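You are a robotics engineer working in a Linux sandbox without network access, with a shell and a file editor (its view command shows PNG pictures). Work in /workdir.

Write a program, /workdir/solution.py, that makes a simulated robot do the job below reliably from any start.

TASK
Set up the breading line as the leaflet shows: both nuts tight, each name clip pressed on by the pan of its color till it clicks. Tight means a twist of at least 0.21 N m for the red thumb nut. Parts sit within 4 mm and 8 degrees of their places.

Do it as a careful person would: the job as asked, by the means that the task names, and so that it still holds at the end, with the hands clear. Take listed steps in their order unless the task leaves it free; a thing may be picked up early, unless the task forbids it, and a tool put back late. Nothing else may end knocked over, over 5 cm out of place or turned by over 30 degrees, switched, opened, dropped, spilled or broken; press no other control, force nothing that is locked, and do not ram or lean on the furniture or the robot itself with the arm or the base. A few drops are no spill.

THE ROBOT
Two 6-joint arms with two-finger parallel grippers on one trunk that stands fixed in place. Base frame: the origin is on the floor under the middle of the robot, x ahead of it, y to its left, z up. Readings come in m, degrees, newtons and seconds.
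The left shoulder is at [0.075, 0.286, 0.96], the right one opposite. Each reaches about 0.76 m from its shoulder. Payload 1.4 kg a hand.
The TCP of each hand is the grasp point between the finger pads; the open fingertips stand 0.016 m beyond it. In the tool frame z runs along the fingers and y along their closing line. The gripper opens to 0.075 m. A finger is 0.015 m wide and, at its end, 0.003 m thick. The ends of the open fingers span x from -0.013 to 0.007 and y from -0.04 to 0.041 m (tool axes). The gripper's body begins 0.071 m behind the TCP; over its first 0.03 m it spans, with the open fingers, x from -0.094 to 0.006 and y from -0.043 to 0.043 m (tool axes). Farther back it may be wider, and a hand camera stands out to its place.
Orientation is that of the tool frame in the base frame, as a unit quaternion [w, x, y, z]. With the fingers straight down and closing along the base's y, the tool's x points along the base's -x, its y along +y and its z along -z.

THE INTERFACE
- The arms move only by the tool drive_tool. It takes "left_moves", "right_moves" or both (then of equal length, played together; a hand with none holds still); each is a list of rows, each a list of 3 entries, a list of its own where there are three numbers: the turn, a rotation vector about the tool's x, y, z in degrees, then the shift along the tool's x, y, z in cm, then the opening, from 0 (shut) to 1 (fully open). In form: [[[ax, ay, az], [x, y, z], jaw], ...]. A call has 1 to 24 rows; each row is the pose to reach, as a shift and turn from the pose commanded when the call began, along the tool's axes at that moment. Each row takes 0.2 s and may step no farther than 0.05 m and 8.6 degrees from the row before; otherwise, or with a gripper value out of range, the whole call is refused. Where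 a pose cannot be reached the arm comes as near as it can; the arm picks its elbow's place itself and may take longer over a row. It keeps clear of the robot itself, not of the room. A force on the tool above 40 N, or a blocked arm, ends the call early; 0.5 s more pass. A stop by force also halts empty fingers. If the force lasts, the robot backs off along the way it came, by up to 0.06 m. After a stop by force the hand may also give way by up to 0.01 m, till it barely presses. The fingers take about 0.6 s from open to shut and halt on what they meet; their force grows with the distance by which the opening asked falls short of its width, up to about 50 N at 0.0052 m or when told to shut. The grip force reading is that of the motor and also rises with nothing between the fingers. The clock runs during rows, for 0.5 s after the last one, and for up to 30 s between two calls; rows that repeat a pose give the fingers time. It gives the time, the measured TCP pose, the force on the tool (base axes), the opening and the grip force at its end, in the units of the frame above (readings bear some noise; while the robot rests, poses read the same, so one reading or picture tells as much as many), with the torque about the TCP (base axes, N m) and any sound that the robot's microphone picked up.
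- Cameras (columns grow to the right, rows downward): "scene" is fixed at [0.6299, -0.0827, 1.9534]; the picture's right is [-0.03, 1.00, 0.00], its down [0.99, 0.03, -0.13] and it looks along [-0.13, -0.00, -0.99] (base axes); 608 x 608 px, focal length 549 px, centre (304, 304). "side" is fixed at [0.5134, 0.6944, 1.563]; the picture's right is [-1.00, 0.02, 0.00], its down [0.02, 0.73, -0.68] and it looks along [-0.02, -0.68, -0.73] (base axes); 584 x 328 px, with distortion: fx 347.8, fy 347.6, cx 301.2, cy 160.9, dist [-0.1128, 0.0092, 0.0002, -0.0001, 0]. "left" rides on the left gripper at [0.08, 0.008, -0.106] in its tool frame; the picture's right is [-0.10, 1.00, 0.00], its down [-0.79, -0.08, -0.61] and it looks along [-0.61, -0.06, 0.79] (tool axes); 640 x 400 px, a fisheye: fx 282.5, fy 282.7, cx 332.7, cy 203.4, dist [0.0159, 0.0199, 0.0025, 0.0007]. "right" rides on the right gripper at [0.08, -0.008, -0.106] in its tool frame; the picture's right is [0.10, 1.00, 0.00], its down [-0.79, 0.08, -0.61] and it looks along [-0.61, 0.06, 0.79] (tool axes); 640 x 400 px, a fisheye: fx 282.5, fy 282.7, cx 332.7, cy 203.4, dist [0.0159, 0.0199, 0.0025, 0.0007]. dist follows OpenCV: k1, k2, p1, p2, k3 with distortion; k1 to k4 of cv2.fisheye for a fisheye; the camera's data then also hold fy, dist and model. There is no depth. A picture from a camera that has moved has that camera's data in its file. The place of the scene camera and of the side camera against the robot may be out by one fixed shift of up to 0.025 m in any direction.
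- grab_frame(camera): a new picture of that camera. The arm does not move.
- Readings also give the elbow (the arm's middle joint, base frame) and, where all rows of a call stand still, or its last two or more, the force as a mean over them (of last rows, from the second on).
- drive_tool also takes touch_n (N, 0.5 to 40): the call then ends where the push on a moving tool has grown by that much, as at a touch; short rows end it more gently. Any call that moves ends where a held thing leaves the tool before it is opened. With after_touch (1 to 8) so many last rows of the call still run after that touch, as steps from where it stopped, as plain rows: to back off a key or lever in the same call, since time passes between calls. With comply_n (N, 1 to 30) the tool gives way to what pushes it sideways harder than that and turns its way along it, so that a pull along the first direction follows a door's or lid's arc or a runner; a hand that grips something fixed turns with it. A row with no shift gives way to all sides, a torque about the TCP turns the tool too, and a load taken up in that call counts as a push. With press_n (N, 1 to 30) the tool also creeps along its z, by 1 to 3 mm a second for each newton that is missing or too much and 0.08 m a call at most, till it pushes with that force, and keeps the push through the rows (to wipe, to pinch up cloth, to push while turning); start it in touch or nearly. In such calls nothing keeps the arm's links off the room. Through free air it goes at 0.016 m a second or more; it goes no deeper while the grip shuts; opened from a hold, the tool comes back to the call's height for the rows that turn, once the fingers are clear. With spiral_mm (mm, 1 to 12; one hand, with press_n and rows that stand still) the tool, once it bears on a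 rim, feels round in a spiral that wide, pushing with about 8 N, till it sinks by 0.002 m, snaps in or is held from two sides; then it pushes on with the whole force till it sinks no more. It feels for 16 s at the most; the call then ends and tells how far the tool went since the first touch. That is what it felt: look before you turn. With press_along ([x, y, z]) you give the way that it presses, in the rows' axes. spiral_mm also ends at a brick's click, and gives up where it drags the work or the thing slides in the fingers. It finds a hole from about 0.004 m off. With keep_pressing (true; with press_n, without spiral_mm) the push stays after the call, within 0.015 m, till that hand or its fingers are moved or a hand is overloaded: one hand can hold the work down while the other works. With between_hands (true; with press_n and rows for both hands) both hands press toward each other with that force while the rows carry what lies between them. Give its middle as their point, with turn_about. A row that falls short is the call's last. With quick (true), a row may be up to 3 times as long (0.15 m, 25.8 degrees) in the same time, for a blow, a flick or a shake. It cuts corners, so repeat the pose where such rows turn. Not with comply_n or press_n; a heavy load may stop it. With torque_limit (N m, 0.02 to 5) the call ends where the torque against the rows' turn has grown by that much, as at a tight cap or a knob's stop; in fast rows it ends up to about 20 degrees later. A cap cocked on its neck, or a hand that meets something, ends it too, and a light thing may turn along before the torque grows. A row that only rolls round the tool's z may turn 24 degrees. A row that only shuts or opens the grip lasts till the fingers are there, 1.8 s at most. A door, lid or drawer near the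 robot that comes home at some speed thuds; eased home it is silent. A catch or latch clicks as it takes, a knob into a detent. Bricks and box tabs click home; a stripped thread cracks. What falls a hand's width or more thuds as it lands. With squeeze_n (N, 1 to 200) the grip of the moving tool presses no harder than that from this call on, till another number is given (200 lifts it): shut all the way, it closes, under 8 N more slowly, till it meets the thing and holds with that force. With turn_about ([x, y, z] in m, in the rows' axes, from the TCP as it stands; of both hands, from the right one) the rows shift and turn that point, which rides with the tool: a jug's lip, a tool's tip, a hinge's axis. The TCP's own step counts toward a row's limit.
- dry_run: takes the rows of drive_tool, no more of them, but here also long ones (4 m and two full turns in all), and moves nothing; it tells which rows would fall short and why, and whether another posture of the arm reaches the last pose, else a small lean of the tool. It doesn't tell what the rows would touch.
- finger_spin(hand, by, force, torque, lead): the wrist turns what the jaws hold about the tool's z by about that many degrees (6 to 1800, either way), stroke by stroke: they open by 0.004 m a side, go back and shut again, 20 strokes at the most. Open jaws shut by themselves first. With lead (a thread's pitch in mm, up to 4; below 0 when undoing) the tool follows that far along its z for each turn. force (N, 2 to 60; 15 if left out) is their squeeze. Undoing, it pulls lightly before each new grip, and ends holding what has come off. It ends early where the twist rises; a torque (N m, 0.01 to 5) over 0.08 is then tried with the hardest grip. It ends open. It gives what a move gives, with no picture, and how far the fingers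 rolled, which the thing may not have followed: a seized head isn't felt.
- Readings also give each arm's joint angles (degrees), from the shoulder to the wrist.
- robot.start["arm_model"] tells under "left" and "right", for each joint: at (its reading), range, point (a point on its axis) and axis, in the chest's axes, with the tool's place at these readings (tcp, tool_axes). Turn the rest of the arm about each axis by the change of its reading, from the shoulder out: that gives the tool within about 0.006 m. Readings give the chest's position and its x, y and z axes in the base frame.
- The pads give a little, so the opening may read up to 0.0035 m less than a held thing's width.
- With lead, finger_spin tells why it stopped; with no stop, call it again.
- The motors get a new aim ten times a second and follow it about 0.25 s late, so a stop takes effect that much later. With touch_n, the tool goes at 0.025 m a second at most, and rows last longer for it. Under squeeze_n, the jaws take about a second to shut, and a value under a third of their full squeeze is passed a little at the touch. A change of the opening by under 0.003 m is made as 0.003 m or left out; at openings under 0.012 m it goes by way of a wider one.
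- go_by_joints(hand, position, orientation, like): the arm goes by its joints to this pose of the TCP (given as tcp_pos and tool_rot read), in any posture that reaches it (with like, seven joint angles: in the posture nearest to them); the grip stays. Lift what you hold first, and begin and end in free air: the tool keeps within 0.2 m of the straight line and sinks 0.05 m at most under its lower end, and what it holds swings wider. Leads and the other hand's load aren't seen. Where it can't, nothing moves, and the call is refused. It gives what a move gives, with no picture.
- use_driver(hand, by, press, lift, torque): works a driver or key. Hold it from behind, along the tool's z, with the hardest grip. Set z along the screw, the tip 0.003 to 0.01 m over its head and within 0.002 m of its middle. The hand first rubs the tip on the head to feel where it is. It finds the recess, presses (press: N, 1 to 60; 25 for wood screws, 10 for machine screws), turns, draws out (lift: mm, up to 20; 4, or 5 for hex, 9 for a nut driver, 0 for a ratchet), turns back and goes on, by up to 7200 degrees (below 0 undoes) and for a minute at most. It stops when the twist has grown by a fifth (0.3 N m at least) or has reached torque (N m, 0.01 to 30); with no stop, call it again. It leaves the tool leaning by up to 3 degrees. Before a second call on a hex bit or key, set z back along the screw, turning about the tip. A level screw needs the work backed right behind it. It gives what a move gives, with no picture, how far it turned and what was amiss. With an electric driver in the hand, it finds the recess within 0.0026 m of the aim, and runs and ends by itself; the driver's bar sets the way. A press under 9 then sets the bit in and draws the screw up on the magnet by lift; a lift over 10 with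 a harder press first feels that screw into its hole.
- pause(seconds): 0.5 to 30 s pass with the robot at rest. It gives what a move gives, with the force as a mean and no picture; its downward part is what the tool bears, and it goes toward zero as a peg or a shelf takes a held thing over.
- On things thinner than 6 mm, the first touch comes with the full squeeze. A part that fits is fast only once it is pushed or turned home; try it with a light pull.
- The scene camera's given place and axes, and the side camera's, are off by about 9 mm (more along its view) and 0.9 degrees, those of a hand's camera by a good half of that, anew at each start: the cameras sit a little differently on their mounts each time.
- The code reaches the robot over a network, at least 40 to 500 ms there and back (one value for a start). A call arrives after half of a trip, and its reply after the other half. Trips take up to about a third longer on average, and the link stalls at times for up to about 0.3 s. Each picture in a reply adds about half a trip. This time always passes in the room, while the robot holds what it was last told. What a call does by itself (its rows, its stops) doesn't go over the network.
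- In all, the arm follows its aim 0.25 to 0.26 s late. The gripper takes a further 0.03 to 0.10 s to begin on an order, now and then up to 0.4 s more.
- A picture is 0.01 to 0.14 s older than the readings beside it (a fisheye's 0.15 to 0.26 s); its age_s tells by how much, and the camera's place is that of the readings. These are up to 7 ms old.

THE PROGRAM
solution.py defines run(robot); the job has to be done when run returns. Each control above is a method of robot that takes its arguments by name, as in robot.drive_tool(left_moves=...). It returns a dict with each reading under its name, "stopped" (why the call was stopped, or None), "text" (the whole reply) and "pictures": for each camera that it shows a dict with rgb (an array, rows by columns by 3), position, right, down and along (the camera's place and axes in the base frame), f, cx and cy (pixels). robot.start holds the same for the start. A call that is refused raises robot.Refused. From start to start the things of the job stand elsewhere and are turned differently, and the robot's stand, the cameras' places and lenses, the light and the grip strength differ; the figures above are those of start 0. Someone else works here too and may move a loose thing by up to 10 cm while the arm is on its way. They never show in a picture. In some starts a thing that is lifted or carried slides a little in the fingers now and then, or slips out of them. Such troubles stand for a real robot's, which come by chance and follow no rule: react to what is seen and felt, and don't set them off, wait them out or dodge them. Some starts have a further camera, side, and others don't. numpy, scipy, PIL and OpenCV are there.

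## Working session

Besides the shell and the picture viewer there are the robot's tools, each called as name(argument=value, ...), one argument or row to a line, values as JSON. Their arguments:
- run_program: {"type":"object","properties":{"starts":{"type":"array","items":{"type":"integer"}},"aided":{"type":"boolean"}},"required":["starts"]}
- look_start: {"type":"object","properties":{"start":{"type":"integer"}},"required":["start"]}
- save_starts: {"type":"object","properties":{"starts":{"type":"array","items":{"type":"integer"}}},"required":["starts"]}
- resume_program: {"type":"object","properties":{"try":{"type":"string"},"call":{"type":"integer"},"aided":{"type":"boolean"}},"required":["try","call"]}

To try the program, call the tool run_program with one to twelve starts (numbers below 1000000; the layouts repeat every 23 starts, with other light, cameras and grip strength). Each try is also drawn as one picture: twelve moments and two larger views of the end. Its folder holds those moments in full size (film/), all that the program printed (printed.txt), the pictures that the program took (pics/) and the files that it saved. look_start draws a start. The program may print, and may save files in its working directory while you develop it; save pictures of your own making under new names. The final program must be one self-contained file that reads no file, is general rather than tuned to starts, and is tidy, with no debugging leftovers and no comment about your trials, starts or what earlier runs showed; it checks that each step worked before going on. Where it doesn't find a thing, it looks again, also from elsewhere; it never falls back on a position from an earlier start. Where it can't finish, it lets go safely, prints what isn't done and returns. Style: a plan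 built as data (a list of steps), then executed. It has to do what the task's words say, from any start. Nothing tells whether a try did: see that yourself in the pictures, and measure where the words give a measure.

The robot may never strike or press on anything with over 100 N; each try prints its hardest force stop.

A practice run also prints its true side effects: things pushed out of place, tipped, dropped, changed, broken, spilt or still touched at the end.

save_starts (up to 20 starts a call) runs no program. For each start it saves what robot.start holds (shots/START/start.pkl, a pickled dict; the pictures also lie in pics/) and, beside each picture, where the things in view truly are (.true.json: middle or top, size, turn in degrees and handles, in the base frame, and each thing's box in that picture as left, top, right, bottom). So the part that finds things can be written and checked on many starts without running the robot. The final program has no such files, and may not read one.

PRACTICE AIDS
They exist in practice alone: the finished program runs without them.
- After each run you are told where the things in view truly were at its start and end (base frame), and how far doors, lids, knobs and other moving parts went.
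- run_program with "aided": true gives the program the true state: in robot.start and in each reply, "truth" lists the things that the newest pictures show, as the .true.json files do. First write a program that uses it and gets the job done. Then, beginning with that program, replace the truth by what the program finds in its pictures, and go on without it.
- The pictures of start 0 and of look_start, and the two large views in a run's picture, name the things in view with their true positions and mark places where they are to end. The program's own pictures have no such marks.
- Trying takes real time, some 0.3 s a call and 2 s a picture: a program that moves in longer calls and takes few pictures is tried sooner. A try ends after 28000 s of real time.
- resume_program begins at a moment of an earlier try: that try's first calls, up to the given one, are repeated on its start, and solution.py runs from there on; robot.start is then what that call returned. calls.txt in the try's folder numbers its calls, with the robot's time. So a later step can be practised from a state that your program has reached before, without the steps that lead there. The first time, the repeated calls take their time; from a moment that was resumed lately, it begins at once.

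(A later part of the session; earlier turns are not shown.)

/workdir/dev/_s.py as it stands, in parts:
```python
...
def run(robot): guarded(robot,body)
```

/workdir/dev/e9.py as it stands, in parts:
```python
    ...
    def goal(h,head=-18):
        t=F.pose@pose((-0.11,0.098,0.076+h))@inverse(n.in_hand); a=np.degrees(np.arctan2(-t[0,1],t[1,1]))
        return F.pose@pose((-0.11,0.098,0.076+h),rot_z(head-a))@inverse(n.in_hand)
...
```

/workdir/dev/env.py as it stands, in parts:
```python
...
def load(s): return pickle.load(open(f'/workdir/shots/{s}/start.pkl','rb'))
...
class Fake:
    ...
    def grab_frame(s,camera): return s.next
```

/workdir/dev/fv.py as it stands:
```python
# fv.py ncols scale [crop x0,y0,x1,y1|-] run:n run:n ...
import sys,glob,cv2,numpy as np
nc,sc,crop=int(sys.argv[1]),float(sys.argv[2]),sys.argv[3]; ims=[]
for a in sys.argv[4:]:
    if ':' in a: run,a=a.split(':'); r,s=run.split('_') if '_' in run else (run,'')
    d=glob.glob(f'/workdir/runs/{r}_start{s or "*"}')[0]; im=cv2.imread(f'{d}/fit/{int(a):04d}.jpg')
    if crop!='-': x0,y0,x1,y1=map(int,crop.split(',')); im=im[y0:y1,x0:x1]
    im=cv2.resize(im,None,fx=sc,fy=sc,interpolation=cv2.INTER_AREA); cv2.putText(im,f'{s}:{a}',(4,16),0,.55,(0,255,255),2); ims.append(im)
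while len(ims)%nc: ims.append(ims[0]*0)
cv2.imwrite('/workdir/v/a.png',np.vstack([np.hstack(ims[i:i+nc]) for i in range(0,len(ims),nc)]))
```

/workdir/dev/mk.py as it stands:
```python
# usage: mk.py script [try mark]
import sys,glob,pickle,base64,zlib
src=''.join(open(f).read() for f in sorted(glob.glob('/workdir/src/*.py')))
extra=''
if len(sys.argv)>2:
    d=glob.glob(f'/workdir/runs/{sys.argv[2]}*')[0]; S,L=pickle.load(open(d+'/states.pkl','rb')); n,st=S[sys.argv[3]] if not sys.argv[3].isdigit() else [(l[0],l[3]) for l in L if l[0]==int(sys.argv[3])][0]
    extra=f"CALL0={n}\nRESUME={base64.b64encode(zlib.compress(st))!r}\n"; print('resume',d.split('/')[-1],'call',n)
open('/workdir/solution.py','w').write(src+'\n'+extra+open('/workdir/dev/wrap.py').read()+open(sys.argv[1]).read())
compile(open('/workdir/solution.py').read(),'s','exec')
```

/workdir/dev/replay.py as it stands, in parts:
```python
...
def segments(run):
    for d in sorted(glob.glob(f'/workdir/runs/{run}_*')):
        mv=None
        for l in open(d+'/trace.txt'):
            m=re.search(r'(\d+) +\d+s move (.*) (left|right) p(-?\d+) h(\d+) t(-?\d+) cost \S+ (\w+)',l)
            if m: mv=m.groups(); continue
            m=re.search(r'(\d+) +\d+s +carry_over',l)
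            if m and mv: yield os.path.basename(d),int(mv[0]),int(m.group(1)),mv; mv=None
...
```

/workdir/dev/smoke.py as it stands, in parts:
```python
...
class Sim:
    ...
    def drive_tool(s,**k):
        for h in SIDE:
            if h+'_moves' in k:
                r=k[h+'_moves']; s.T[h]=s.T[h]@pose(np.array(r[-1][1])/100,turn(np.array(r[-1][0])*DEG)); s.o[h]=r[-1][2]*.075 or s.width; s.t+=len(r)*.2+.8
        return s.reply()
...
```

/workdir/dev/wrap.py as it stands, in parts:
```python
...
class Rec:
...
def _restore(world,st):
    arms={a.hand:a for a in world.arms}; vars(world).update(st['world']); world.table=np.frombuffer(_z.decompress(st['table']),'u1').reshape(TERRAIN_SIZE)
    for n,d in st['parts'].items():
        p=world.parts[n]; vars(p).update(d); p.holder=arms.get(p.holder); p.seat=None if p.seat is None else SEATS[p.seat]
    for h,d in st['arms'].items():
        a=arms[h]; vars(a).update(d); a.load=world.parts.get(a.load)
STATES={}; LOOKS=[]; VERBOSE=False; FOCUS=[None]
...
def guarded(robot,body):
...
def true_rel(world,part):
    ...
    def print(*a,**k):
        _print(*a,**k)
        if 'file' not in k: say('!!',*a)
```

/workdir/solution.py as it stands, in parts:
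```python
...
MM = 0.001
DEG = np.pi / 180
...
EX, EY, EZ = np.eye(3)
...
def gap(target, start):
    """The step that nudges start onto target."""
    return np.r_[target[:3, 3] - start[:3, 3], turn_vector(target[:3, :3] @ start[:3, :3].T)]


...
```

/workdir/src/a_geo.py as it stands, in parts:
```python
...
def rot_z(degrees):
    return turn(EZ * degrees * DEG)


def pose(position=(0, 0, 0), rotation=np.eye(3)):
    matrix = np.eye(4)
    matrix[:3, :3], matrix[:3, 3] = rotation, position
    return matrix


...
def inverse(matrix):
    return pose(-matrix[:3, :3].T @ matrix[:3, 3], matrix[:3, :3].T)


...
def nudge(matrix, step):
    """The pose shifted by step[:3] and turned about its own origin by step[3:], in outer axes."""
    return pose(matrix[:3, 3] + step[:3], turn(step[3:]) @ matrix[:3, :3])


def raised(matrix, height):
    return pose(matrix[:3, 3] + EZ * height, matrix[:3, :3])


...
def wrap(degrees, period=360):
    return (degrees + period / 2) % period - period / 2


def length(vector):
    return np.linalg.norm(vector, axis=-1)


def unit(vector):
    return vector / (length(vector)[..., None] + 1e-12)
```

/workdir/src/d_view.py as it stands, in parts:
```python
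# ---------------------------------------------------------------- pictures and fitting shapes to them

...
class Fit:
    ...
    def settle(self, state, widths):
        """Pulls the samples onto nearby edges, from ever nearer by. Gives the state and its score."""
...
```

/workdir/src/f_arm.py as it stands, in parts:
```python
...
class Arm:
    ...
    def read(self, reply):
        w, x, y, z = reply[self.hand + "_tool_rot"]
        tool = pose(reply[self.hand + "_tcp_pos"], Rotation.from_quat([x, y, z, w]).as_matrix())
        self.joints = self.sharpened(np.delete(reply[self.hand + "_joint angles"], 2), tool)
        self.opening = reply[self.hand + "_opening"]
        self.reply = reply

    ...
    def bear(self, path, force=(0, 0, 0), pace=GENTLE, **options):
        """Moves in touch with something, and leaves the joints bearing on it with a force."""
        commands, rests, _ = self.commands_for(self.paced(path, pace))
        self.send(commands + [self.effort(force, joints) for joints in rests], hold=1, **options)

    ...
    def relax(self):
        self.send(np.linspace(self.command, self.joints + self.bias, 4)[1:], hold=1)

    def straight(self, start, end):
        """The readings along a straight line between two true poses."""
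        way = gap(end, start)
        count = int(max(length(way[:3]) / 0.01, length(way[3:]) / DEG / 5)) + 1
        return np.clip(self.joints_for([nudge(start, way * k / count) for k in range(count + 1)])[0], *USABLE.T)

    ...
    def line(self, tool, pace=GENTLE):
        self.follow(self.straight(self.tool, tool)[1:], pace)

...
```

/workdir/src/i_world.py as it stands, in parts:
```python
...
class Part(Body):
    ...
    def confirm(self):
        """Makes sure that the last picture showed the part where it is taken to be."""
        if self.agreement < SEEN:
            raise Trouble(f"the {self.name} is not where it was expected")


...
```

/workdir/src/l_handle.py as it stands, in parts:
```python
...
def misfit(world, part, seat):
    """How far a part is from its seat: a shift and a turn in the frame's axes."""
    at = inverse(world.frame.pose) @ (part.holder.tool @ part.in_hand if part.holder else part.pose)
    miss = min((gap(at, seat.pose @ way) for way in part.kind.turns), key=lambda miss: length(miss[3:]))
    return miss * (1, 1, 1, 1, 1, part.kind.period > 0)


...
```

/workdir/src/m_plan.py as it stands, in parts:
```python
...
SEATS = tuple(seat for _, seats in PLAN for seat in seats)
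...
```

```bash
cd /workdir; python - <<'E'
import pickle
st,log=pickle.load(open('runs/029_start0/log.pkl','rb'))
log=[l for l in log if l[0]!='note']
print(log[462][2]['text'])
print([k for k in log[462][2]])
print(log[463][2].get('truth') and log[463][2]['truth'])
E
ls runs/029_start0; tail -5 runs/029_start0/calls.txt
```

```text
time_s: 1020.9
left_tcp_pos: [0.1314, 0.5684, 1.0605]
left_tool_rot: [0.104, -0.604, 0.786, 0.08]
left_ft_force: [-0.3, 0.6, -1.2]
left_torque: [0.01, -0.01, 0.01]
left_opening: 0.0259
left_grasp_force: 0.0
left_joint angles: [-75.1, -0.2, 0.0, 85.5, 79.8, 89.9, 0.0]
left_elbow: [0.0649, 0.318, 1.2241]
right_tcp_pos: [0.436, -0.0675, 0.8132]
right_tool_rot: [-0.011, 0.805, -0.589, -0.071]
right_ft_force: [2.2, 0.4, 16.5]
right_torque: [0.18, 0.21, 0.02]
right_opening: 0.0192
right_grasp_force: 50.1
right_joint angles: [34.1, 49.3, 0.0, 71.8, 60.5, 81.9, -73.5]
right_elbow: [0.2421, -0.177, 1.1318]
right joints allow a turn about the tool's z of: [200.0, -40.0]
chest position: [-0.0001, -0.0002, 0.9599]
chest axes: [[1.0, 0.0, 0.0002], [0.0, 1.0, 0.0], [-0.0002, 0.0, 1.0]]
heard: snap
stops so far: 1, the hardest at 41 N
['stopped', 'text', 'time_s', 'left_tcp_pos', 'left_tool_rot', 'left_ft_force', 'left_torque', 'left_opening', 'left_grasp_force', 'left_joint angles', 'left_elbow', 'right_tcp_pos', 'right_tool_rot', 'right_ft_force', 'right_torque', 'right_opening', 'right_grasp_force', 'right_joint angles', 'right_elbow', "right joints allow a turn about the tool's z of", 'chest position', 'chest axes', 'heard', 'stops so far', 'truth']
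[{'name': 'breading frame', 'centre': [0.536, -0.055, 0.778], 'size': [0.385, 0.233, 0.076], 'yaw': -73.0, 'tilt': 0, 'foot_top_z': [0.74, 0.816]}, {'name': 'white breading pan', 'centre': [0.528, 0.266, 0.765], 'size': [0.101, 0.156, 0.05], 'yaw': 0.0, 'tilt': 0, 'foot_top_z': [0.74, 0.79]}, {'name': 'yellow breading pan', 'centre': [0.782, 0.282, 0.765], 'size': [0.101, 0.156, 0.05], 'yaw': -137.0, 'tilt': 0, 'foot_top_z': [0.74, 0.79]}, {'name': 'orange breading pan', 'centre': [0.414, 0.257, 0.765], 'size': [0.101, 0.156, 0.05], 'yaw': -2.0, 'tilt': 0, 'foot_top_z': [0.74, 0.79]}, {'name': 'sifting grid', 'centre': [0.5, 0.072, 0.767], 'size': [0.067, 0.12, 0.042], 'yaw': -73.0, 'tilt': 0, 'foot_top_z': [0.746, 0.788]}, {'name': 'draining grid', 'centre': [0.558, -0.348, 0.761], 'size': [0.067, 0.12, 0.042], 'yaw': -5.0, 'tilt': 0, 'foot_top_z': [0.74, 0.782]}, {'name': 'drip bridge', 'centre': [0.543, -0.08, 0.802], 'size': [0.033, 0.12, 0.03], 'yaw': -73.0, 'tilt': 0, 'foot_top_z': [0.787, 0.817]}, {'name': 'drip bridge', 'centre': [0.512, 0.019, 0.802], 'size': [0.033, 0.12, 0.03], 'yaw': 107.0, 'tilt': 0, 'foot_top_z': [0.787, 0.817]}, {'name': 'fork cup', 'centre': [0.513, -0.584, 0.782], 'size': [0.039, 0.039, 0.085], 'yaw': -74.0, 'tilt': 0, 'foot_top_z': [0.74, 0.825]}, {'name': 'splash guard', 'centre': [0.502, 0.156, 0.787], 'size': [0.28, 0.035, 0.075], 'yaw': 15.0, 'tilt': 4, 'foot_top_z': [0.74, 0.834]}, {'name': 'starch name clip', 'centre': [0.38, -0.099, 0.747], 'size': [0.052, 0.02, 0.014], 'yaw': 79.0, 'tilt': 0, 'foot_top_z': [0.74, 0.754]}, {'name': 'egg name clip', 'centre': [0.433, -0.058, 0.805], 'size': [0.052, 0.02, 0.014], 'yaw': -73.0, 'tilt': 0, 'foot_top_z': [0.798, 0.812]}, {'name': 'crumbs name clip', 'centre': [0.464, -0.159, 0.806], 'size':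 [0.052, 0.02, 0.014], 'yaw': -74.0, 'tilt': 0, 'foot_top_z': [0.799, 0.813]}, {'name': 'red thumb nut', 'centre': [0.396, 0.145, 0.749], 'size': [0.028, 0.028, 0.016], 'yaw': 86.0, 'tilt': 4, 'foot_top_z': [0.739, 0.758]}, {'name': 'red thumb nut', 'centre': [0.652, -0.107, 0.819], 'size': [0.028, 0.028, 0.016], 'yaw': 113.0, 'tilt': 0, 'foot_top_z': [0.811, 0.827]}]
calls.txt
film
film.png
fit
log.pkl
pics
printed.txt
solution.py
states.pkl
trace.txt
577 1238.2 s drive_tool
578 1241.0 s drive_tool
579 1241.1 s grab_frame
580 1247.3 s drive_tool
581 1249.6 s drive_tool
```

```bash
cd /workdir; python dev/fv.py 3 1.4 480,250,800,520 029_14:430 435 446 029_0:420 029_0:426 029_7:498; ls runs/029_start14/fit | tr '\n' ' ' | cut -c1-1500
```

```text
0011.jpg 0013.jpg 0017.jpg 0019.jpg 0024.jpg 0026.jpg 0030.jpg 0035.jpg 0037.jpg 0039.jpg 0044.jpg 0046.jpg 0050.jpg 0054.jpg 0058.jpg 0061.jpg 0063.jpg 0068.jpg 0073.jpg 0076.jpg 0078.jpg 0083.jpg 0086.jpg 0088.jpg 0093.jpg 0096.jpg 0100.jpg 0102.jpg 0109.jpg 0112.jpg 0115.jpg 0120.jpg 0122.jpg 0126.jpg 0131.jpg 0163.jpg 0165.jpg 0174.jpg 0183.jpg 0186.jpg 0188.jpg 0194.jpg 0196.jpg 0199.jpg 0208.jpg 0210.jpg 0218.jpg 0220.jpg 0222.jpg 0226.jpg 0228.jpg 0230.jpg 0235.jpg 0242.jpg 0245.jpg 0247.jpg 0251.jpg 0253.jpg 0255.jpg 0260.jpg 0268.jpg 0270.jpg 0271.jpg 0274.jpg 0276.jpg 0278.jpg 0280.jpg 0284.jpg 0293.jpg 0296.jpg 0298.jpg 0303.jpg 0305.jpg 0307.jpg 0310.jpg 0312.jpg 0316.jpg 0324.jpg 0327.jpg 0329.jpg 0333.jpg 0336.jpg 0338.jpg 0341.jpg 0343.jpg 0347.jpg 0356.jpg 0359.jpg 0362.jpg 0366.jpg 0368.jpg 0372.jpg 0376.jpg 0378.jpg 0382.jpg 0385.jpg 0387.jpg 0389.jpg 0393.jpg 0396.jpg 0400.jpg 0402.jpg 0406.jpg 0410.jpg 0412.jpg 0414.jpg 0417.jpg 0420.jpg 0423.jpg 0428.jpg 0430.jpg 0436.jpg 0439.jpg 0443.jpg 0446.jpg 0452.jpg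 0455.jpg 0458.jpg 0460.jpg 0466.jpg 0470.jpg 0472.jpg 0477.jpg 0484.jpg 0486.jpg 0488.jpg 0491.jpg 0494.jpg 0498.jpg 0500.jpg 0506.jpg 0509.jpg 0512.jpg 0515.jpg 0521.jpg 0524.jpg 0530.jpg 0536.jpg 0540.jpg 0542.jpg 0547.jpg 0555.jpg 0560.jpg 0563.jpg 0568.jpg 0570.jpg 0572.jpg 0576.jpg 0578.jpg 0582.jpg [ WARN:0@0.012] global loadsave.cpp:275 findDecoder imread_('/workdir/runs/029_start14/fit/0435.jpg'): can't open/read file: check file path/integrity
Traceback (most recent call last):
  File "/workdir/dev/fv.py", line 7, in <module>
    if crop!='-': x0,y0,x1,y1=map(int,crop.split(',')); im=im[y0:y1,x0:x1]
                                                           ~~^^^^^^^^^^^^^
TypeError: 'NoneType' object is not subscriptable
```

```bash
cd /workdir; cat > dev/raw.py <<'E'
# raw.py ncols scale crop run:n ...   raw hand pictures, upright, crop in upright px
import sys,glob,cv2,numpy as np,pickle
nc,sc,crop=int(sys.argv[1]),float(sys.argv[2]),sys.argv[3]; ims=[]; C={}
for a in sys.argv[4:]:
    if ':' in a: run,a=a.split(':'); r,s=run.split('_')
    d=glob.glob(f'/workdir/runs/{r}_start{s}')[0]
    if d not in C:
        log=[l for l in pickle.load(open(d+'/log.pkl','rb'))[1] if l[0]!='note']; C[d]=log,len(open(d+'/calls.txt').read().strip().split('\n'))-len(log)
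    log,n0=C[d]; n=int(a)
    while log[n-n0-1][0]!='grab_frame': n+=1
    cam,p=list(log[n-n0-1][2]['pictures'].items())[0]; im=cv2.imdecode(p['rgb'],1)[...,::-1]
    if cam in('left','right'): im=im[::-1,::-1]
    if crop!='-': x0,y0,x1,y1=map(int,crop.split(',')); im=im[y0:y1,x0:x1]
    im=cv2.resize((255*(im/255.)**.8).astype('u1'),None,fx=sc,fy=sc,interpolation=cv2.INTER_CUBIC); cv2.putText(im,f'{s}:{n}',(4,16),0,.55,(0,255,255),2); ims.append(im)
while len(ims)%nc: ims.append(ims[0]*0)
cv2.imwrite('/workdir/v/a.png',np.vstack([np.hstack(ims[i:i+nc]) for i in range(0,len(ims),nc)]))
E
python dev/raw.py 3 2.2 210,110,410,260 029_14:412 430 436 029_7:480 498 029_0:397
```

```text
(no output)
```

View /workdir/v/a.png

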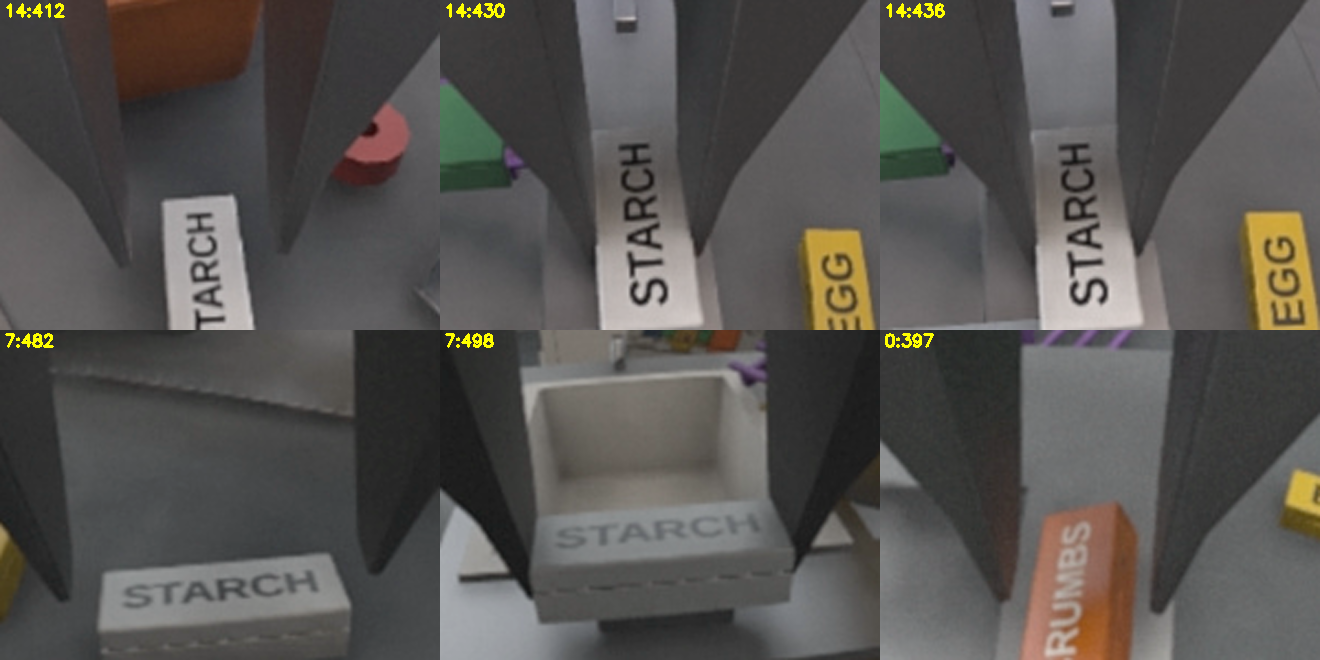

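```bash
cd /workdir; cat > dev/x1.py <<'E'
import numpy as np
from scipy.spatial.transform import Rotation
np.set_printoptions(suppress=True,precision=1)
def rel(d,name):
    T=d.get('truth') or []; f=[o for o in T if o['name']=='breading frame']; 
    return [(o['name'][:6],o['centre'],o['yaw'],o['tilt']) for o in T if name in o['name']]
def run(robot):
    s=robot.start; h='left' if s['left_opening']<s['right_opening'] and s['left_tcp_pos'][0]>0.2 or s['right_tcp_pos'][0]<0.2 else 'right'
    d=robot.pause(seconds=0.5); print(h,d[h+'_tcp_pos'],d[h+'_opening'],d['time_s'])
    w,x,y,z=d[h+'_tool_rot']; R=Rotation.from_quat([x,y,z,w]).as_matrix(); down=(-R[2]).tolist()
    d=robot.drive_tool(**{h+'_moves':[[[0,0,0],[0,0,0],0]]*3},press_n=8,spiral_mm=4,press_along=down)
    print('\n'.join(l for l in d['text'].split('\n') if not l.startswith(('chest','left_' if h=='right' else 'right_'))))
    g=robot.grab_frame(camera=h); print(rel(g,'clip'))
E
cp dev/x1.py solution.py
```

```text
(no output)
```

resume_program(
  try="029_start14",
  call=430,
  aided=true,
)

```text
start 14: the program ran to its end; ended at 949 s after 3 calls; force stops 0; side effects: bl clip starch is still touched; picture: runs/030_start14/film.png
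truly, at the start (base frame, m): breading frame middle [0.659, 0.067, 0.778], turned -89.0 degrees; white breading pan middle [0.526, 0.384, 0.765], turned -1.0 degrees; yellow breading pan middle [0.691, 0.444, 0.765], turned 136.0 degrees; orange breading pan middle [0.378, 0.371, 0.765], turned -19.0 degrees; sifting grid middle [0.686, -0.243, 0.761], turned 106.0 degrees; draining grid middle [0.477, -0.219, 0.761], turned -14.0 degrees; drip bridge middle [0.485, -0.494, 0.755], turned 85.0 degrees; drip bridge middle [0.364, -0.281, 0.755], turned -180.0 degrees; fork cup middle [0.548, -0.371, 0.782], turned 174.0 degrees; splash guard middle [0.479, 0.032, 0.777], turned -84.0 degrees; starch name clip middle [0.387, 0.091, 0.747], turned -74.0 degrees; egg name clip middle [0.328, 0.131, 0.747], turned -96.0 degrees; crumbs name clip middle [0.385, 0.019, 0.747], turned 168.0 degrees; red thumb nut middle [0.396, 0.245, 0.748], turned -76.0 degrees; red thumb nut middle [0.321, -0.071, 0.748], turned -38.0 degrees
truly, at the end (base frame, m): breading frame middle [0.493, 0.009, 0.778], turned -89.0 degrees; white breading pan middle [0.53, 0.382, 0.765], turned -1.0 degrees; yellow breading pan middle [0.691, 0.444, 0.765], turned 136.0 degrees; orange breading pan middle [0.378, 0.371, 0.765], turned -19.0 degrees; sifting grid middle [0.686, -0.243, 0.761], turned 106.0 degrees; draining grid middle [0.492, 0.037, 0.767], turned -89.0 degrees; drip bridge middle [0.489, -0.017, 0.802], turned 91.0 degrees; drip bridge middle [0.49, 0.089, 0.802], turned 91.0 degrees; fork cup middle [0.548, -0.371, 0.782], turned 174.0 degrees; splash guard middle [0.523, 0.177, 0.835], turned 0.0 degrees; starch name clip middle [0.398, 0.138, 0.812], turned -88.0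 degrees; egg name clip middle [0.328, 0.131, 0.747], turned -96.0 degrees; crumbs name clip middle [0.413, -0.397, 0.747], turned -150.0 degrees; red thumb nut middle [0.396, 0.245, 0.748], turned -76.0 degrees; red thumb nut middle [0.588, 0.148, 0.819], turned -21.0 degrees
left [0.3923, 0.1392, 0.8276] 0.0191 930.4
time_s: 948.8
left_tcp_pos: [0.3971, 0.1349, 0.8231]
left_tool_rot: [0.003, 0.703, 0.711, 0.025]
left_ft_force: [-2.3, 1.6, 9.7]
left_mean force: [-1.41, 0.06, 9.07]
left_torque: [-0.07, 0.06, -0.02]
left_opening: 0.0191
left_grasp_force: 53.5
left_joint angles: [32.9, 34.4, 0.0, 96.7, 48.0, 92.8, -56.4]
left_elbow: [0.2019, 0.2081, 1.1779]
left joints allow a turn about the tool's z of: [60.0, -180.0]
the left tool went since the first touch: [0.0001, 0.0005, -0.0002]
[('starch', [0.398, 0.138, 0.812], -88.0, 3), ('egg na', [0.328, 0.131, 0.747], -96.0, 0), ('crumbs', [0.413, -0.397, 0.747], -150.0, 0)]
```

```bash
cd /workdir; for s in 0 7 10 17 22; do echo "== $s"; grep -v " look " runs/029_start$s/trace.txt | awk '/move (nut|guard).* seat/{f=1} /move (cup|.* clip|white|yellow|orange|bridge|sift|drain)/{f=0} f' | grep -v "pick ->\|recover\|let_go [ng]\|skip" | sed -E 's/ +/ /g; s/carry_over/co/; s/is not where it was expected/NOTSEEN/' | cut -c1-112 | head -19; done
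```

```text
== 0
 112 278s move guard left p46 h0 t0 cost 4.3 seat
!! splash guard: the guard NOTSEEN
 120 296s move guard left p50 h0 t0 cost 4.3 seat
!! splash guard: the guard NOTSEEN
!! NOT DONE splash guard
 129 323s move nut 1 right p46 h4 t0 cost 1.7 seat
 149 368s co -> nut 1 (109.6 97.4 z79.7 yaw30.0 tilt0.8) 0.71/45 TRUE(111 94 z80 yaw-173 tilt1)
 155 376s let_go -> nut 1 (109.3 100.1 z70.9 yaw30.0 tilt0.6) 0.69/66 TRUE(110 98 z71 yaw-174 tilt0)
!! thumb nuts: the nut 2 cannot be reached
!! thumb nuts: the nut 2 cannot be reached
!! NOT DONE thumb nuts
== 7
 52 157s move nut 2 left p50 h2 t0 cost 2.1 seat
 81 249s co -> nut 2 (-109.3 98.6 z80.8 yaw59.6 tilt0.8) 0.83/46 TRUE(-110 94 z80 yaw62 tilt3)
 83 257s wiggle (2,) dz -0.7
 85 264s wiggle (3.5,) dz -1.5
 98 288s co -> nut 2 (-109.8 98.5 z81.2 yaw60.0 tilt0.7) 0.82/46 TRUE(-109 94 z81 yaw63 tilt3)
 100 296s wiggle (2,) dz -1.0
 102 303s wiggle (3.5,) dz -1.4
 114 325s co -> nut 2 (-109.7 99.0 z82.3 yaw59.9 tilt0.4) 0.82/46 TRUE(-108 93 z82 yaw63 tilt3)
 116 333s wiggle (2,) dz -1.0
 118 340s wiggle (3.5,) dz -1.7
!! thumb nuts: the nut 2 does not go onto its seat
 127 358s co -> nut 2 (-118.5 -211.2 z6.4 yaw89.3 tilt0.5) 0.79/46 TRUE(-116 -214 z6 yaw92 tilt2)
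 132 368s let_go -> nut 2 (-116.4 -213.3 z0.1 yaw89.2 tilt0.6) 0.66/65 TRUE(-116 -213 z0 yaw92 tilt0)
 138 382s move nut 2 left p50 h2 t0 cost 2.1 seat
 165 449s co -> nut 2 (-110.7 98.5 z79.4 yaw59.6 tilt0.6) 0.81/47 TRUE(-110 93 z79 yaw63 tilt3)
 167 457s wiggle (2,) dz -1.2
 169 464s wiggle (3.5,) dz -1.8
 179 481s co -> nut 2 (-110.0 98.3 z80.0 yaw59.9 tilt0.4) 0.82/46 TRUE(-109 92 z80 yaw64 tilt3)
 181 489s wiggle (2,) dz -0.8
== 10
 81 201s move guard right p28 h3 t0 cost 1.2 seat
!! splash guard: the guard NOTSEEN
 89 222s move guard right p35 h3 t0 cost 1.3 seat
!! splash guard: the guard NOTSEEN
!! NOT DONE splash guard
 98 250s move nut 2 right p28 h0 t0 cost 0.6 seat
 115 287s co -> nut 2 (109.6 98.5 z80.5 yaw-60.0 tilt0.7) 0.80/42 TRUE(108 100 z81 yaw56 tilt1)
 121 295s let_go -> nut 2 (110.8 96.6 z70.8 yaw-60.0 tilt0.5) 0.81/62 TRUE(109 98 z71 yaw56 tilt0)
 121 295s move nut 1 right p28 h11 t0 cost 1.1 seat
 137 333s co -> nut 1 (-109.8 97.8 z82.8 yaw-30.1 tilt0.2) 0.87/42 TRUE(-113 98 z83 yaw-70 tilt0)
 139 340s wiggle (2,) dz -1.9
 145 347s let_go -> nut 1 (-109.6 98.2 z61.9 yaw-30.0 tilt1.5) 0.29/60 TRUE(-110 97 z71 yaw-69 tilt0)
!! thumb nuts: the nut 1 NOTSEEN
 151 360s move nut 1 right p0 h3 t0 cost 0.1 seat
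!! thumb nuts: the nut 1 NOTSEEN
!! NOT DONE thumb nuts
== 17
 139 320s move nut 2 left p50 h6 t0 cost 2.0 seat
 181 428s co -> nut 2 (-109.4 98.9 z81.0 yaw-179.9 tilt1.6) 0.82/44 TRUE(-111 90 z80 yaw28 tilt8)
 183 435s wiggle (2,) dz -3.4
 185 441s wiggle (3.5,) dz -1.7
 203 470s co -> nut 2 (-110.4 97.7 z81.6 yaw-179.7 tilt1.2) 0.82/44 TRUE(-112 89 z81 yaw28 tilt7)
 216 488s co -> nut 2 (-110.1 98.3 z80.4 yaw-180.0 tilt0.3) 0.82/44 TRUE(-112 89 z80 yaw28 tilt6)
 218 495s wiggle (2,) dz -1.1
 220 501s wiggle (3.5,) dz -1.7
!! thumb nuts: the nut 2 does not go onto its seat
 234 530s co -> nut 2 (355.0 -217.6 z8.6 yaw152.9 tilt0.4) 0.73/42 TRUE(349 -221 z9 yaw0 tilt7)
 239 537s let_go -> nut 2 (348.2 -222.3 z-0.9 yaw151.8 tilt1.2) 0.78/56 TRUE(346 -220 z0 yaw-5 tilt0)
 245 553s move nut 1 left p50 h1 t0 cost 2.1 seat
!! thumb nuts: the nut 1 NOTSEEN
!! NOT DONE thumb nuts
== 22
 196 524s move guard left p50 h0 t0 cost 7.0 seat
!! splash guard: the guard NOTSEEN
 207 559s move guard left p50 h0 t0 cost 7.0 seat
!! splash guard: the guard NOTSEEN
!! NOT DONE splash guard
 216 589s move nut 2 right p41 h10 t0 cost 1.2 seat
!! thumb nuts: the nut 2 NOTSEEN
 252 686s move nut 1 left p46 h9 t0 cost 1.3 seat
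 271 742s co -> nut 1 (-109.4 98.5 z80.7 yaw164.8 tilt0.8) 0.82/40 TRUE(-104 96 z80 yaw75 tilt1)
 273 751s wiggle (2,) dz -1.1
 275 758s wiggle (3.5,) dz -1.3
 298 805s co -> nut 1 (-109.8 99.0 z79.9 yaw164.6 tilt1.3) 0.82/40 TRUE(-109 96 z80 yaw76 tilt2)
 304 817s let_go -> nut 1 (-110.7 100.2 z70.1 yaw165.0 tilt0.3) 0.83/57 TRUE(-109 99 z71 yaw75 tilt0)
 304 817s move nut 2 right p0 h5 t0 cost 7.4 spot 0.55 -0.35 0.74
!! thumb nuts: the nut 2 NOTSEEN
!! NOT DONE thumb nuts
```

```bash
cd /workdir; python - <<'E'
s=open('dev/wrap.py').read()
s=s.replace("p.seat=None if p.seat is None else SEATS[p.seat]\n","p.seat=None if p.seat is None else SEATS[p.seat]\n        if p.cov.shape==(6,6): p.cov=block_diag(p.cov,np.zeros((3,3)))\n",1)
open('dev/wrap.py','w').write(s)
E
cat > dev/x2.py <<'E'
def body(world):
    arm=[a for a in world.arms if a.load][0]; part=arm.load; FOCUS[0]=part; F=world.frame.pose
    seat=min([s for s in SEATS if part.name in s.names],key=lambda s:length(misfit(world,part,s)[:2]))
    at=inverse(F)@arm.tool@part.in_hand; way=min(part.kind.turns,key=lambda w:length(gap(at,seat.pose@w)[3:])); goal=F@seat.pose@way
    tool=goal@inverse(part.in_hand); push,drag=1.5,1.0
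    arm.bear(arm.straight(arm.tool,raised(tool,seat.entry-.002))[1:])
    off=lambda: misfit(world,part,seat)/np.r_[[MM]*3,[DEG]*3]
    print('touch',off())
    for k in range(1,22):
        r=rot_z(137.5*k)@EX*1.2*MM*k**.5; here=arm.tool
        aim=pose((*(tool[:2,3]+(F[:3,:3]@r)[:2]),here[2,3]-.0007),tool[:3,:3]); want=(aim-here)[:3,3]*(1,1,0)
        arm.bear(arm.straight(here,aim)[1:],drag*unit(want)-push*EZ)
        got=(arm.tool-here)[:3,3]; short=length(want)-got@unit(want)
        t=''
        if k%3==0: world.robot.grab_frame(camera=arm.hand); t=true_rel(world,part)
        print(k,r[:2]/MM,off(),'short %.1f drag %.1f'%(short/MM,drag),t)
        drag=np.clip(drag+0.12*short/MM,0,4)
def run(robot): guarded(robot,body)
E
python dev/mk.py dev/x2.py 029_start14 430
```

```text
resume 029_start14 call 430
```

resume_program(
  try="029_start14",
  call=430,
  aided=true,
)

```text
start 14: the program ran to its end; ended at 975 s after 29 calls; force stops 0; side effects: bl clip starch is still touched; picture: runs/031_start14/film.png
truly, at the start (base frame, m): breading frame middle [0.659, 0.067, 0.778], turned -89.0 degrees; white breading pan middle [0.526, 0.384, 0.765], turned -1.0 degrees; yellow breading pan middle [0.691, 0.444, 0.765], turned 136.0 degrees; orange breading pan middle [0.378, 0.371, 0.765], turned -19.0 degrees; sifting grid middle [0.686, -0.243, 0.761], turned 106.0 degrees; draining grid middle [0.477, -0.219, 0.761], turned -14.0 degrees; drip bridge middle [0.485, -0.494, 0.755], turned 85.0 degrees; drip bridge middle [0.364, -0.281, 0.755], turned -180.0 degrees; fork cup middle [0.548, -0.371, 0.782], turned 174.0 degrees; splash guard middle [0.479, 0.032, 0.777], turned -84.0 degrees; starch name clip middle [0.387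, 0.091, 0.747], turned -74.0 degrees; egg name clip middle [0.328, 0.131, 0.747], turned -96.0 degrees; crumbs name clip middle [0.385, 0.019, 0.747], turned 168.0 degrees; red thumb nut middle [0.396, 0.245, 0.748], turned -76.0 degrees; red thumb nut middle [0.321, -0.071, 0.748], turned -38.0 degrees
truly, at the end (base frame, m): breading frame middle [0.493, 0.009, 0.778], turned -89.0 degrees; white breading pan middle [0.53, 0.382, 0.765], turned -1.0 degrees; yellow breading pan middle [0.691, 0.444, 0.765], turned 136.0 degrees; orange breading pan middle [0.378, 0.371, 0.765], turned -19.0 degrees; sifting grid middle [0.686, -0.243, 0.761], turned 106.0 degrees; draining grid middle [0.492, 0.037, 0.767], turned -89.0 degrees; drip bridge middle [0.489, -0.017, 0.802], turned 91.0 degrees; drip bridge middle [0.49, 0.089, 0.802], turned 91.0 degrees; fork cup middle [0.548, -0.371, 0.782], turned 174.0 degrees; splash guard middle [0.522, 0.178, 0.835], turned 1.0 degrees; starch name clip middle [0.391, 0.137, 0.811], turned -89.0 degrees; egg name clip middle [0.328, 0.131, 0.747], turned -96.0 degrees; crumbs name clip middle [0.413, -0.397, 0.747], turned -150.0 degrees; red thumb nut middle [0.396, 0.245, 0.748], turned -76.0 degrees; red thumb nut middle [0.588, 0.148, 0.819], turned -21.0 degrees
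touch [ 0.2  0.6  5.7  0.4  0.1 -0.1]
1 [-0.9  0.8] [-3.5  0.9  5.3 -0.1  0.3 -0. ] short -2.3 drag 1.0 
2 [ 0.1 -1.7] [ 2.8 -1.4  6.1  0.2 -0.2 -0.1] short -2.0 drag 0.7 
3 [1.3 1.6] [-1.9  2.4  5.4  0.   0.4  0.1] short -1.9 drag 0.5 TRUE(-106 -96 z64 yaw0 tilt0)
4 [-2.4 -0.4] [-0.4  2.2  6.1  0.6 -0.2 -0. ] short 2.7 drag 0.3 
5 [ 2.3 -1.4] [ 3.8 -2.1  5.6 -0.1  0.1 -0.2] short -1.5 drag 0.6 
6 [-0.8  2.8] [-1.2  3.6  5.4  0.   0.3  0.1] short -0.8 drag 0.4 TRUE(-106 -95 z64 yaw0 tilt0)
7 [-1.5 -2.8] [ 1.9 -0.6  6.3  0.7 -0.5 -0.1] short 2.1 drag 0.3 
8 [3.2 1.2] [2.2 1.4 5.3 0.1 0.1 0.3] short 0.4 drag 0.6 
9 [-3.3  1.4] [-4.1  3.9  5.9  0.3 -0.1  0.1] short -0.8 drag 0.6 TRUE(-109 -95 z64 yaw0 tilt0)
10 [ 1.6 -3.4] [ 4.6 -2.4  6.2  0.2 -0.2 -0. ] short -1.1 drag 0.5 
11 [1.2 3.8] [-0.4  3.5  5.5 -0.   0.3  0.2] short -0.4 drag 0.4 
12 [-3.6 -2.1] [-3.4  0.   6.2  0.2 -0.4  0.2] short 1.7 drag 0.3 TRUE(-109 -98 z64 yaw0 tilt0)
13 [ 4.2 -0.9] [ 2.9 -1.6  5.2  0.5  0.6  0.1] short 1.0 drag 0.5 
14 [-2.6  3.7] [-4.   3.7  5.4 -0.   0.1  0.3] short -1.0 drag 0.7 
15 [-0.6 -4.6] [ 1.5 -3.   6.2  0.4 -0.3 -0. ] short 0.5 drag 0.5 TRUE(-106 -100 z64 yaw0 tilt0)
16 [3.7 3.1] [ 1.5  2.8  5.1 -0.1  0.3  0.1] short 1.0 drag 0.6 
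17 [-4.9  0.2] [-5.8  1.1  5.9  0.2 -0.1  0.1] short -0.6 drag 0.7 
18 [ 3.6 -3.6] [ 3.6 -4.7  5.3 -0.2  0.1  0.1] short -0.4 drag 0.6 TRUE(-104 -101 z64 yaw0 tilt0)
19 [-0.2  5.2] [-1.9  3.6  5.4 -0.1  0.5  0.1] short 1.0 drag 0.6 
20 [-3.4 -4.1] [-1.1 -4.7  6.1  0.1 -0.2 -0.1] short -0.2 drag 0.7 
21 [5.5 0.7] [ 4.5 -0.4  5.3  0.1  0.5 -0. ] short 1.3 drag 0.7 TRUE(-102 -98 z64 yaw0 tilt1)
```

```bash
cd /workdir; cat > dev/x2.py <<'E'
def body(world):
    arm=[a for a in world.arms if a.load][0]; part=arm.load; FOCUS[0]=part; F=world.frame.pose
    seat=min([s for s in SEATS if part.name in s.names],key=lambda s:length(misfit(world,part,s)[:2]))
    at=inverse(F)@arm.tool@part.in_hand; way=min(part.kind.turns,key=lambda w:length(gap(at,seat.pose@w)[3:])); goal=F@seat.pose@way
    tool=goal@inverse(part.in_hand)
    off=lambda: misfit(world,part,seat)/np.r_[[MM]*3,[DEG]*3]
    for push in (3,5,3,5,2,8):
        drag=0.35*push
        arm.bear(arm.straight(arm.tool,raised(tool,seat.entry-.002))[1:]); zs=[]; errs=[]
        for k in range(1,40):
            r=rot_z(137.5*k)@EX*0.8*MM*k**.5; here=arm.tool
            aim=pose((*(tool[:2,3]+(F[:3,:3]@r)[:2]),here[2,3]-.0007),tool[:3,:3]); want=(aim-here)[:3,3]*(1,1,0)
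            arm.bear(arm.straight(here,aim)[1:],drag*unit(want)-push*EZ)
            got=(arm.tool-here)[:3,3]; short=length(want)-got@unit(want); zs.append(off()[2]); errs.append(length(got-want)/MM)
            drag=np.clip(drag+0.1*short/MM,0,4)
            if zs[-1]<3.5: break
        world.robot.grab_frame(camera=arm.hand); print(push,k,'drag %.1f'%drag,'z %.1f..%.1f'%(np.median(zs),min(zs)),'err %.1f'%np.median(errs),off(),true_rel(world,part))
        if zs[-1]<3.5:
            o=[]
            for d in (EX,-EX,EY,-EY):
                here=arm.tool; w=F[:3,:3]@d; arm.bear(arm.straight(here,nudge(here,np.r_[w*.002,0,0,0]))[1:],2.5*w-2*EZ); o.append(off()[:3])
            print('  play',*o)
        arm.relax(); arm.line(raised(arm.tool,.008)); arm.settle(raised(tool,seat.entry+.003),seat.tolerance)
def run(robot): guarded(robot,body)
E
python dev/mk.py dev/x2.py 029_start14 430
```

```text
resume 029_start14 call 430
```

resume_program(
  try="029_start14",
  call=430,
  aided=true,
)

```text
start 14: the program ran to its end; ended at 1434 s after 259 calls; force stops 0; side effects: bl clip starch is still touched; picture: runs/032_start14/film.png
truly, at the start (base frame, m): breading frame middle [0.659, 0.067, 0.778], turned -89.0 degrees; white breading pan middle [0.526, 0.384, 0.765], turned -1.0 degrees; yellow breading pan middle [0.691, 0.444, 0.765], turned 136.0 degrees; orange breading pan middle [0.378, 0.371, 0.765], turned -19.0 degrees; sifting grid middle [0.686, -0.243, 0.761], turned 106.0 degrees; draining grid middle [0.477, -0.219, 0.761], turned -14.0 degrees; drip bridge middle [0.485, -0.494, 0.755], turned 85.0 degrees; drip bridge middle [0.364, -0.281, 0.755], turned -180.0 degrees; fork cup middle [0.548, -0.371, 0.782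], turned 174.0 degrees; splash guard middle [0.479, 0.032, 0.777], turned -84.0 degrees; starch name clip middle [0.387, 0.091, 0.747], turned -74.0 degrees; egg name clip middle [0.328, 0.131, 0.747], turned -96.0 degrees; crumbs name clip middle [0.385, 0.019, 0.747], turned 168.0 degrees; red thumb nut middle [0.396, 0.245, 0.748], turned -76.0 degrees; red thumb nut middle [0.321, -0.071, 0.748], turned -38.0 degrees
truly, at the end (base frame, m): breading frame middle [0.493, 0.009, 0.778], turned -89.0 degrees; white breading pan middle [0.53, 0.382, 0.765], turned -1.0 degrees; yellow breading pan middle [0.691, 0.444, 0.765], turned 136.0 degrees; orange breading pan middle [0.378, 0.371, 0.765], turned -19.0 degrees; sifting grid middle [0.686, -0.243, 0.761], turned 106.0 degrees; draining grid middle [0.492, 0.037, 0.767], turned -89.0 degrees; drip bridge middle [0.489, -0.017, 0.802], turned 91.0 degrees; drip bridge middle [0.49, 0.089, 0.802], turned 91.0 degrees; fork cup middle [0.548, -0.371, 0.782], turned 174.0 degrees; splash guard middle [0.523, 0.194, 0.835], turned 8.0 degrees; starch name clip middle [0.392, 0.141, 0.815], turned -89.0 degrees; egg name clip middle [0.328, 0.131, 0.747], turned -96.0 degrees; crumbs name clip middle [0.413, -0.397, 0.747], turned -150.0 degrees; red thumb nut middle [0.396, 0.245, 0.748], turned -76.0 degrees; red thumb nut middle [0.588, 0.148, 0.819], turned -21.0 degrees
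3 39 drag 1.4 z 5.3..4.7 err 1.9 [ 3.  -2.1  4.9  0.4  0.7  0.1] TRUE(-105 -99 z63 yaw0 tilt1)
5 39 drag 2.7 z 5.0..4.2 err 1.7 [ 4.8 -2.1  4.3  0.3  0.4 -0. ] TRUE(-104 -99 z63 yaw0 tilt1)
3 39 drag 2.2 z 5.2..4.3 err 1.7 [ 5.3 -2.2  4.6  0.5  0.2 -0. ] TRUE(-103 -99 z63 yaw0 tilt1)
5 39 drag 2.8 z 5.0..4.0 err 1.7 [ 4.9 -1.9  4.3  0.3  0.4 -0.2] TRUE(-103 -98 z63 yaw0 tilt2)
2 39 drag 1.3 z 5.4..4.6 err 1.7 [ 8.3 -3.1  5.1 -0.1 -0.7 -0.2] TRUE(-99 -99 z64 yaw0 tilt1)
8 19 drag 2.7 z 4.0..3.5 err 1.6 [-1.5  0.9  3.5 -0.4  0.5 -0.1] TRUE(-106 -98 z62 yaw0 tilt2)
  play [ 4.7 -0.9  4.2] [-2.6  0.5  5.6] [-1.2  3.4  4.5] [ 0.8 -2.3  5.2]
```

```bash
cd /workdir; sed -i 's/for push in (3,5,3,5,2,8):/for push in (1.5,3,1.5,3,1.5,3,5):/' dev/x2.py; python dev/mk.py dev/x2.py 029_start0 494
```

```text
resume 029_start0 call 494
```

resume_program(
  try="029_start0",
  call=494,
  aided=true,
)

```text
start 0: the program ran to its end; ended at 1316 s after 127 calls; force stops 1, the hardest at 41 N; side effects: bl clip starch is still touched; picture: runs/033_start0/film.png
truly, at the start (base frame, m): breading frame middle [0.622, -0.059, 0.778], turned -85.0 degrees; white breading pan middle [0.551, 0.264, 0.765], turned -4.0 degrees; yellow breading pan middle [0.782, 0.282, 0.765], turned -137.0 degrees; orange breading pan middle [0.418, 0.253, 0.765], turned -3.0 degrees; sifting grid middle [0.714, -0.337, 0.761], turned -74.0 degrees; draining grid middle [0.561, -0.352, 0.761], turned -6.0 degrees; drip bridge middle [0.476, -0.377, 0.755], turned -169.0 degrees; drip bridge middle [0.413, -0.369, 0.755], turned 0.0 degrees; fork cup middle [0.513, -0.584, 0.782], turned -74.0 degrees; splash guard middle [0.443, -0.05, 0.777], turned -90.0 degrees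; starch name clip middle [0.38, -0.099, 0.747], turned 79.0 degrees; egg name clip middle [0.383, 0.05, 0.747], turned -111.0 degrees; crumbs name clip middle [0.382, -0.211, 0.747], turned -8.0 degrees; red thumb nut middle [0.399, 0.135, 0.748], turned 85.0 degrees; red thumb nut middle [0.356, -0.321, 0.748], turned 155.0 degrees
truly, at the end (base frame, m): breading frame middle [0.536, -0.055, 0.778], turned -73.0 degrees; white breading pan middle [0.528, 0.266, 0.765], turned 0.0 degrees; yellow breading pan middle [0.782, 0.282, 0.765], turned -137.0 degrees; orange breading pan middle [0.414, 0.257, 0.765], turned -2.0 degrees; sifting grid middle [0.5, 0.072, 0.767], turned -73.0 degrees; draining grid middle [0.558, -0.348, 0.761], turned -5.0 degrees; drip bridge middle [0.543, -0.08, 0.802], turned -73.0 degrees; drip bridge middle [0.512, 0.019, 0.802], turned 107.0 degrees; fork cup middle [0.513, -0.584, 0.782], turned -74.0 degrees; splash guard middle [0.502, 0.156, 0.787], turned 15.0 degrees; starch name clip middle [0.402, 0.043, 0.812], turned 107.0 degrees; egg name clip middle [0.433, -0.058, 0.805], turned -73.0 degrees; crumbs name clip middle [0.464, -0.159, 0.806], turned -74.0 degrees; red thumb nut middle [0.396, 0.145, 0.749], turned 86.0 degrees; red thumb nut middle [0.652, -0.107, 0.819], turned 113.0 degrees
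1.5 6 drag 0.1 z 6.8..1.6 err 2.5 [-0.9 -0.2  1.6 -0.3 -0.4  0. ] TRUE(-104 -97 z59 yaw179 tilt0)
  play [3.4 1.5 1.6] [-2.5 -1.2  1.7] [0.8 2.1 1.4] [-1.2 -2.1  2.3]
3 6 drag 0.1 z 5.6..1.4 err 3.2 [-0.4 -0.7  1.4 -0.2 -0.4 -0. ] TRUE(-104 -97 z59 yaw-180 tilt0)
  play [3.7 1.7 1.8] [-2.5 -1.5  1.6] [1.  2.  1.5] [-0.9 -2.5  2.1]
1.5 5 drag 0.0 z 5.0..3.3 err 2.8 [ 1.8  0.4  3.3 -0.1  0.1 -0.3] TRUE(-104 -97 z60 yaw-180 tilt1)
  play [3.6 1.6 3.5] [-2.2 -1.7  1.9] [0.9 2.1 1.5] [-0.8 -2.5  1.9]
3 3 drag 0.8 z 5.6..1.5 err 2.8 [ 2.2  1.5  1.5 -0.2  0.2  0.1] TRUE(-104 -97 z59 yaw-180 tilt1)
  play [3.6 1.7 1.9] [-2.4 -1.2  2. ] [0.7 2.2 1.8] [-1.  -2.5  2.2]
1.5 14 drag 0.5 z 6.6..1.9 err 2.7 [-1.6 -0.7  1.9 -0.6 -0.5  0.2] TRUE(-105 -97 z59 yaw-180 tilt0)
  play [3.4 1.6 1.9] [-2.5 -1.1  1.7] [0.9 2.3 1.7] [-1.  -2.4  2.3]
3 3 drag 0.5 z 4.8..1.1 err 3.8 [ 2.7  1.6  1.1 -0.1 -0.4 -0. ] TRUE(-104 -97 z59 yaw-180 tilt0)
  play [3.8 1.8 1.8] [-2.5 -1.2  1.8] [1.  2.1 1.5] [-0.8 -2.2  2.2]
5 5 drag 1.3 z 5.7..3.3 err 3.7 [ 3.6  1.3  3.3  0.5 -0.5  0. ] TRUE(-104 -97 z61 yaw-180 tilt0)
  play [3.8 1.8 3.4] [-2.3 -1.2  1.6] [0.7 2.3 1.3] [-1.  -2.4  1.9]
```

```bash
cd /workdir; cat > dev/x2.py <<'E'
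def body(world):
    arm=[a for a in world.arms if a.load][0]; part=arm.load; FOCUS[0]=part; F=world.frame.pose
    seat=min([s for s in SEATS if part.name in s.names],key=lambda s:length(misfit(world,part,s)[:2]))
    at=inverse(F)@arm.tool@part.in_hand; way=min(part.kind.turns,key=lambda w:length(gap(at,seat.pose@w)[3:])); goal=F@seat.pose@way
    tool=goal@inverse(part.in_hand)
    off=lambda: misfit(world,part,seat)/np.r_[[MM]*3,[DEG]*3]
    for push in (1.5,3,1.5,3):
        drag=0.3*push
        arm.bear(arm.straight(arm.tool,raised(tool,seat.entry-.002))[1:]); zs=[]; errs=[]
        for k in range(1,30):
            r=rot_z(137.5*k)@EX*1.2*MM*k**.5; here=arm.tool
            aim=pose((*(tool[:2,3]+(F[:3,:3]@r)[:2]),here[2,3]-.0007),tool[:3,:3]); want=(aim-here)[:3,3]*(1,1,0)
            arm.bear(arm.straight(here,aim)[1:],drag*unit(want)-push*EZ)
            got=(arm.tool-here)[:3,3]; short=length(want)-got@unit(want); zs.append(off()[2]); errs.append(length(got-want)/MM)
            drag=np.clip(drag+0.1*short/MM,0,3)
            world.robot.grab_frame(camera=arm.hand); t=true_rel(world,part)
            if int(t.split(' z')[1].split()[0])<73: break
        print(push,k,'drag %.1f'%drag,np.array(zs),'err %.1f'%np.median(errs),off(),t)
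        arm.relax(); arm.line(raised(arm.tool,.008)); arm.settle(raised(tool,seat.entry+.003),seat.tolerance)
def run(robot): guarded(robot,body)
E
python dev/mk.py dev/x2.py 029_start7 81
```

```text
resume 029_start7 call 81
```

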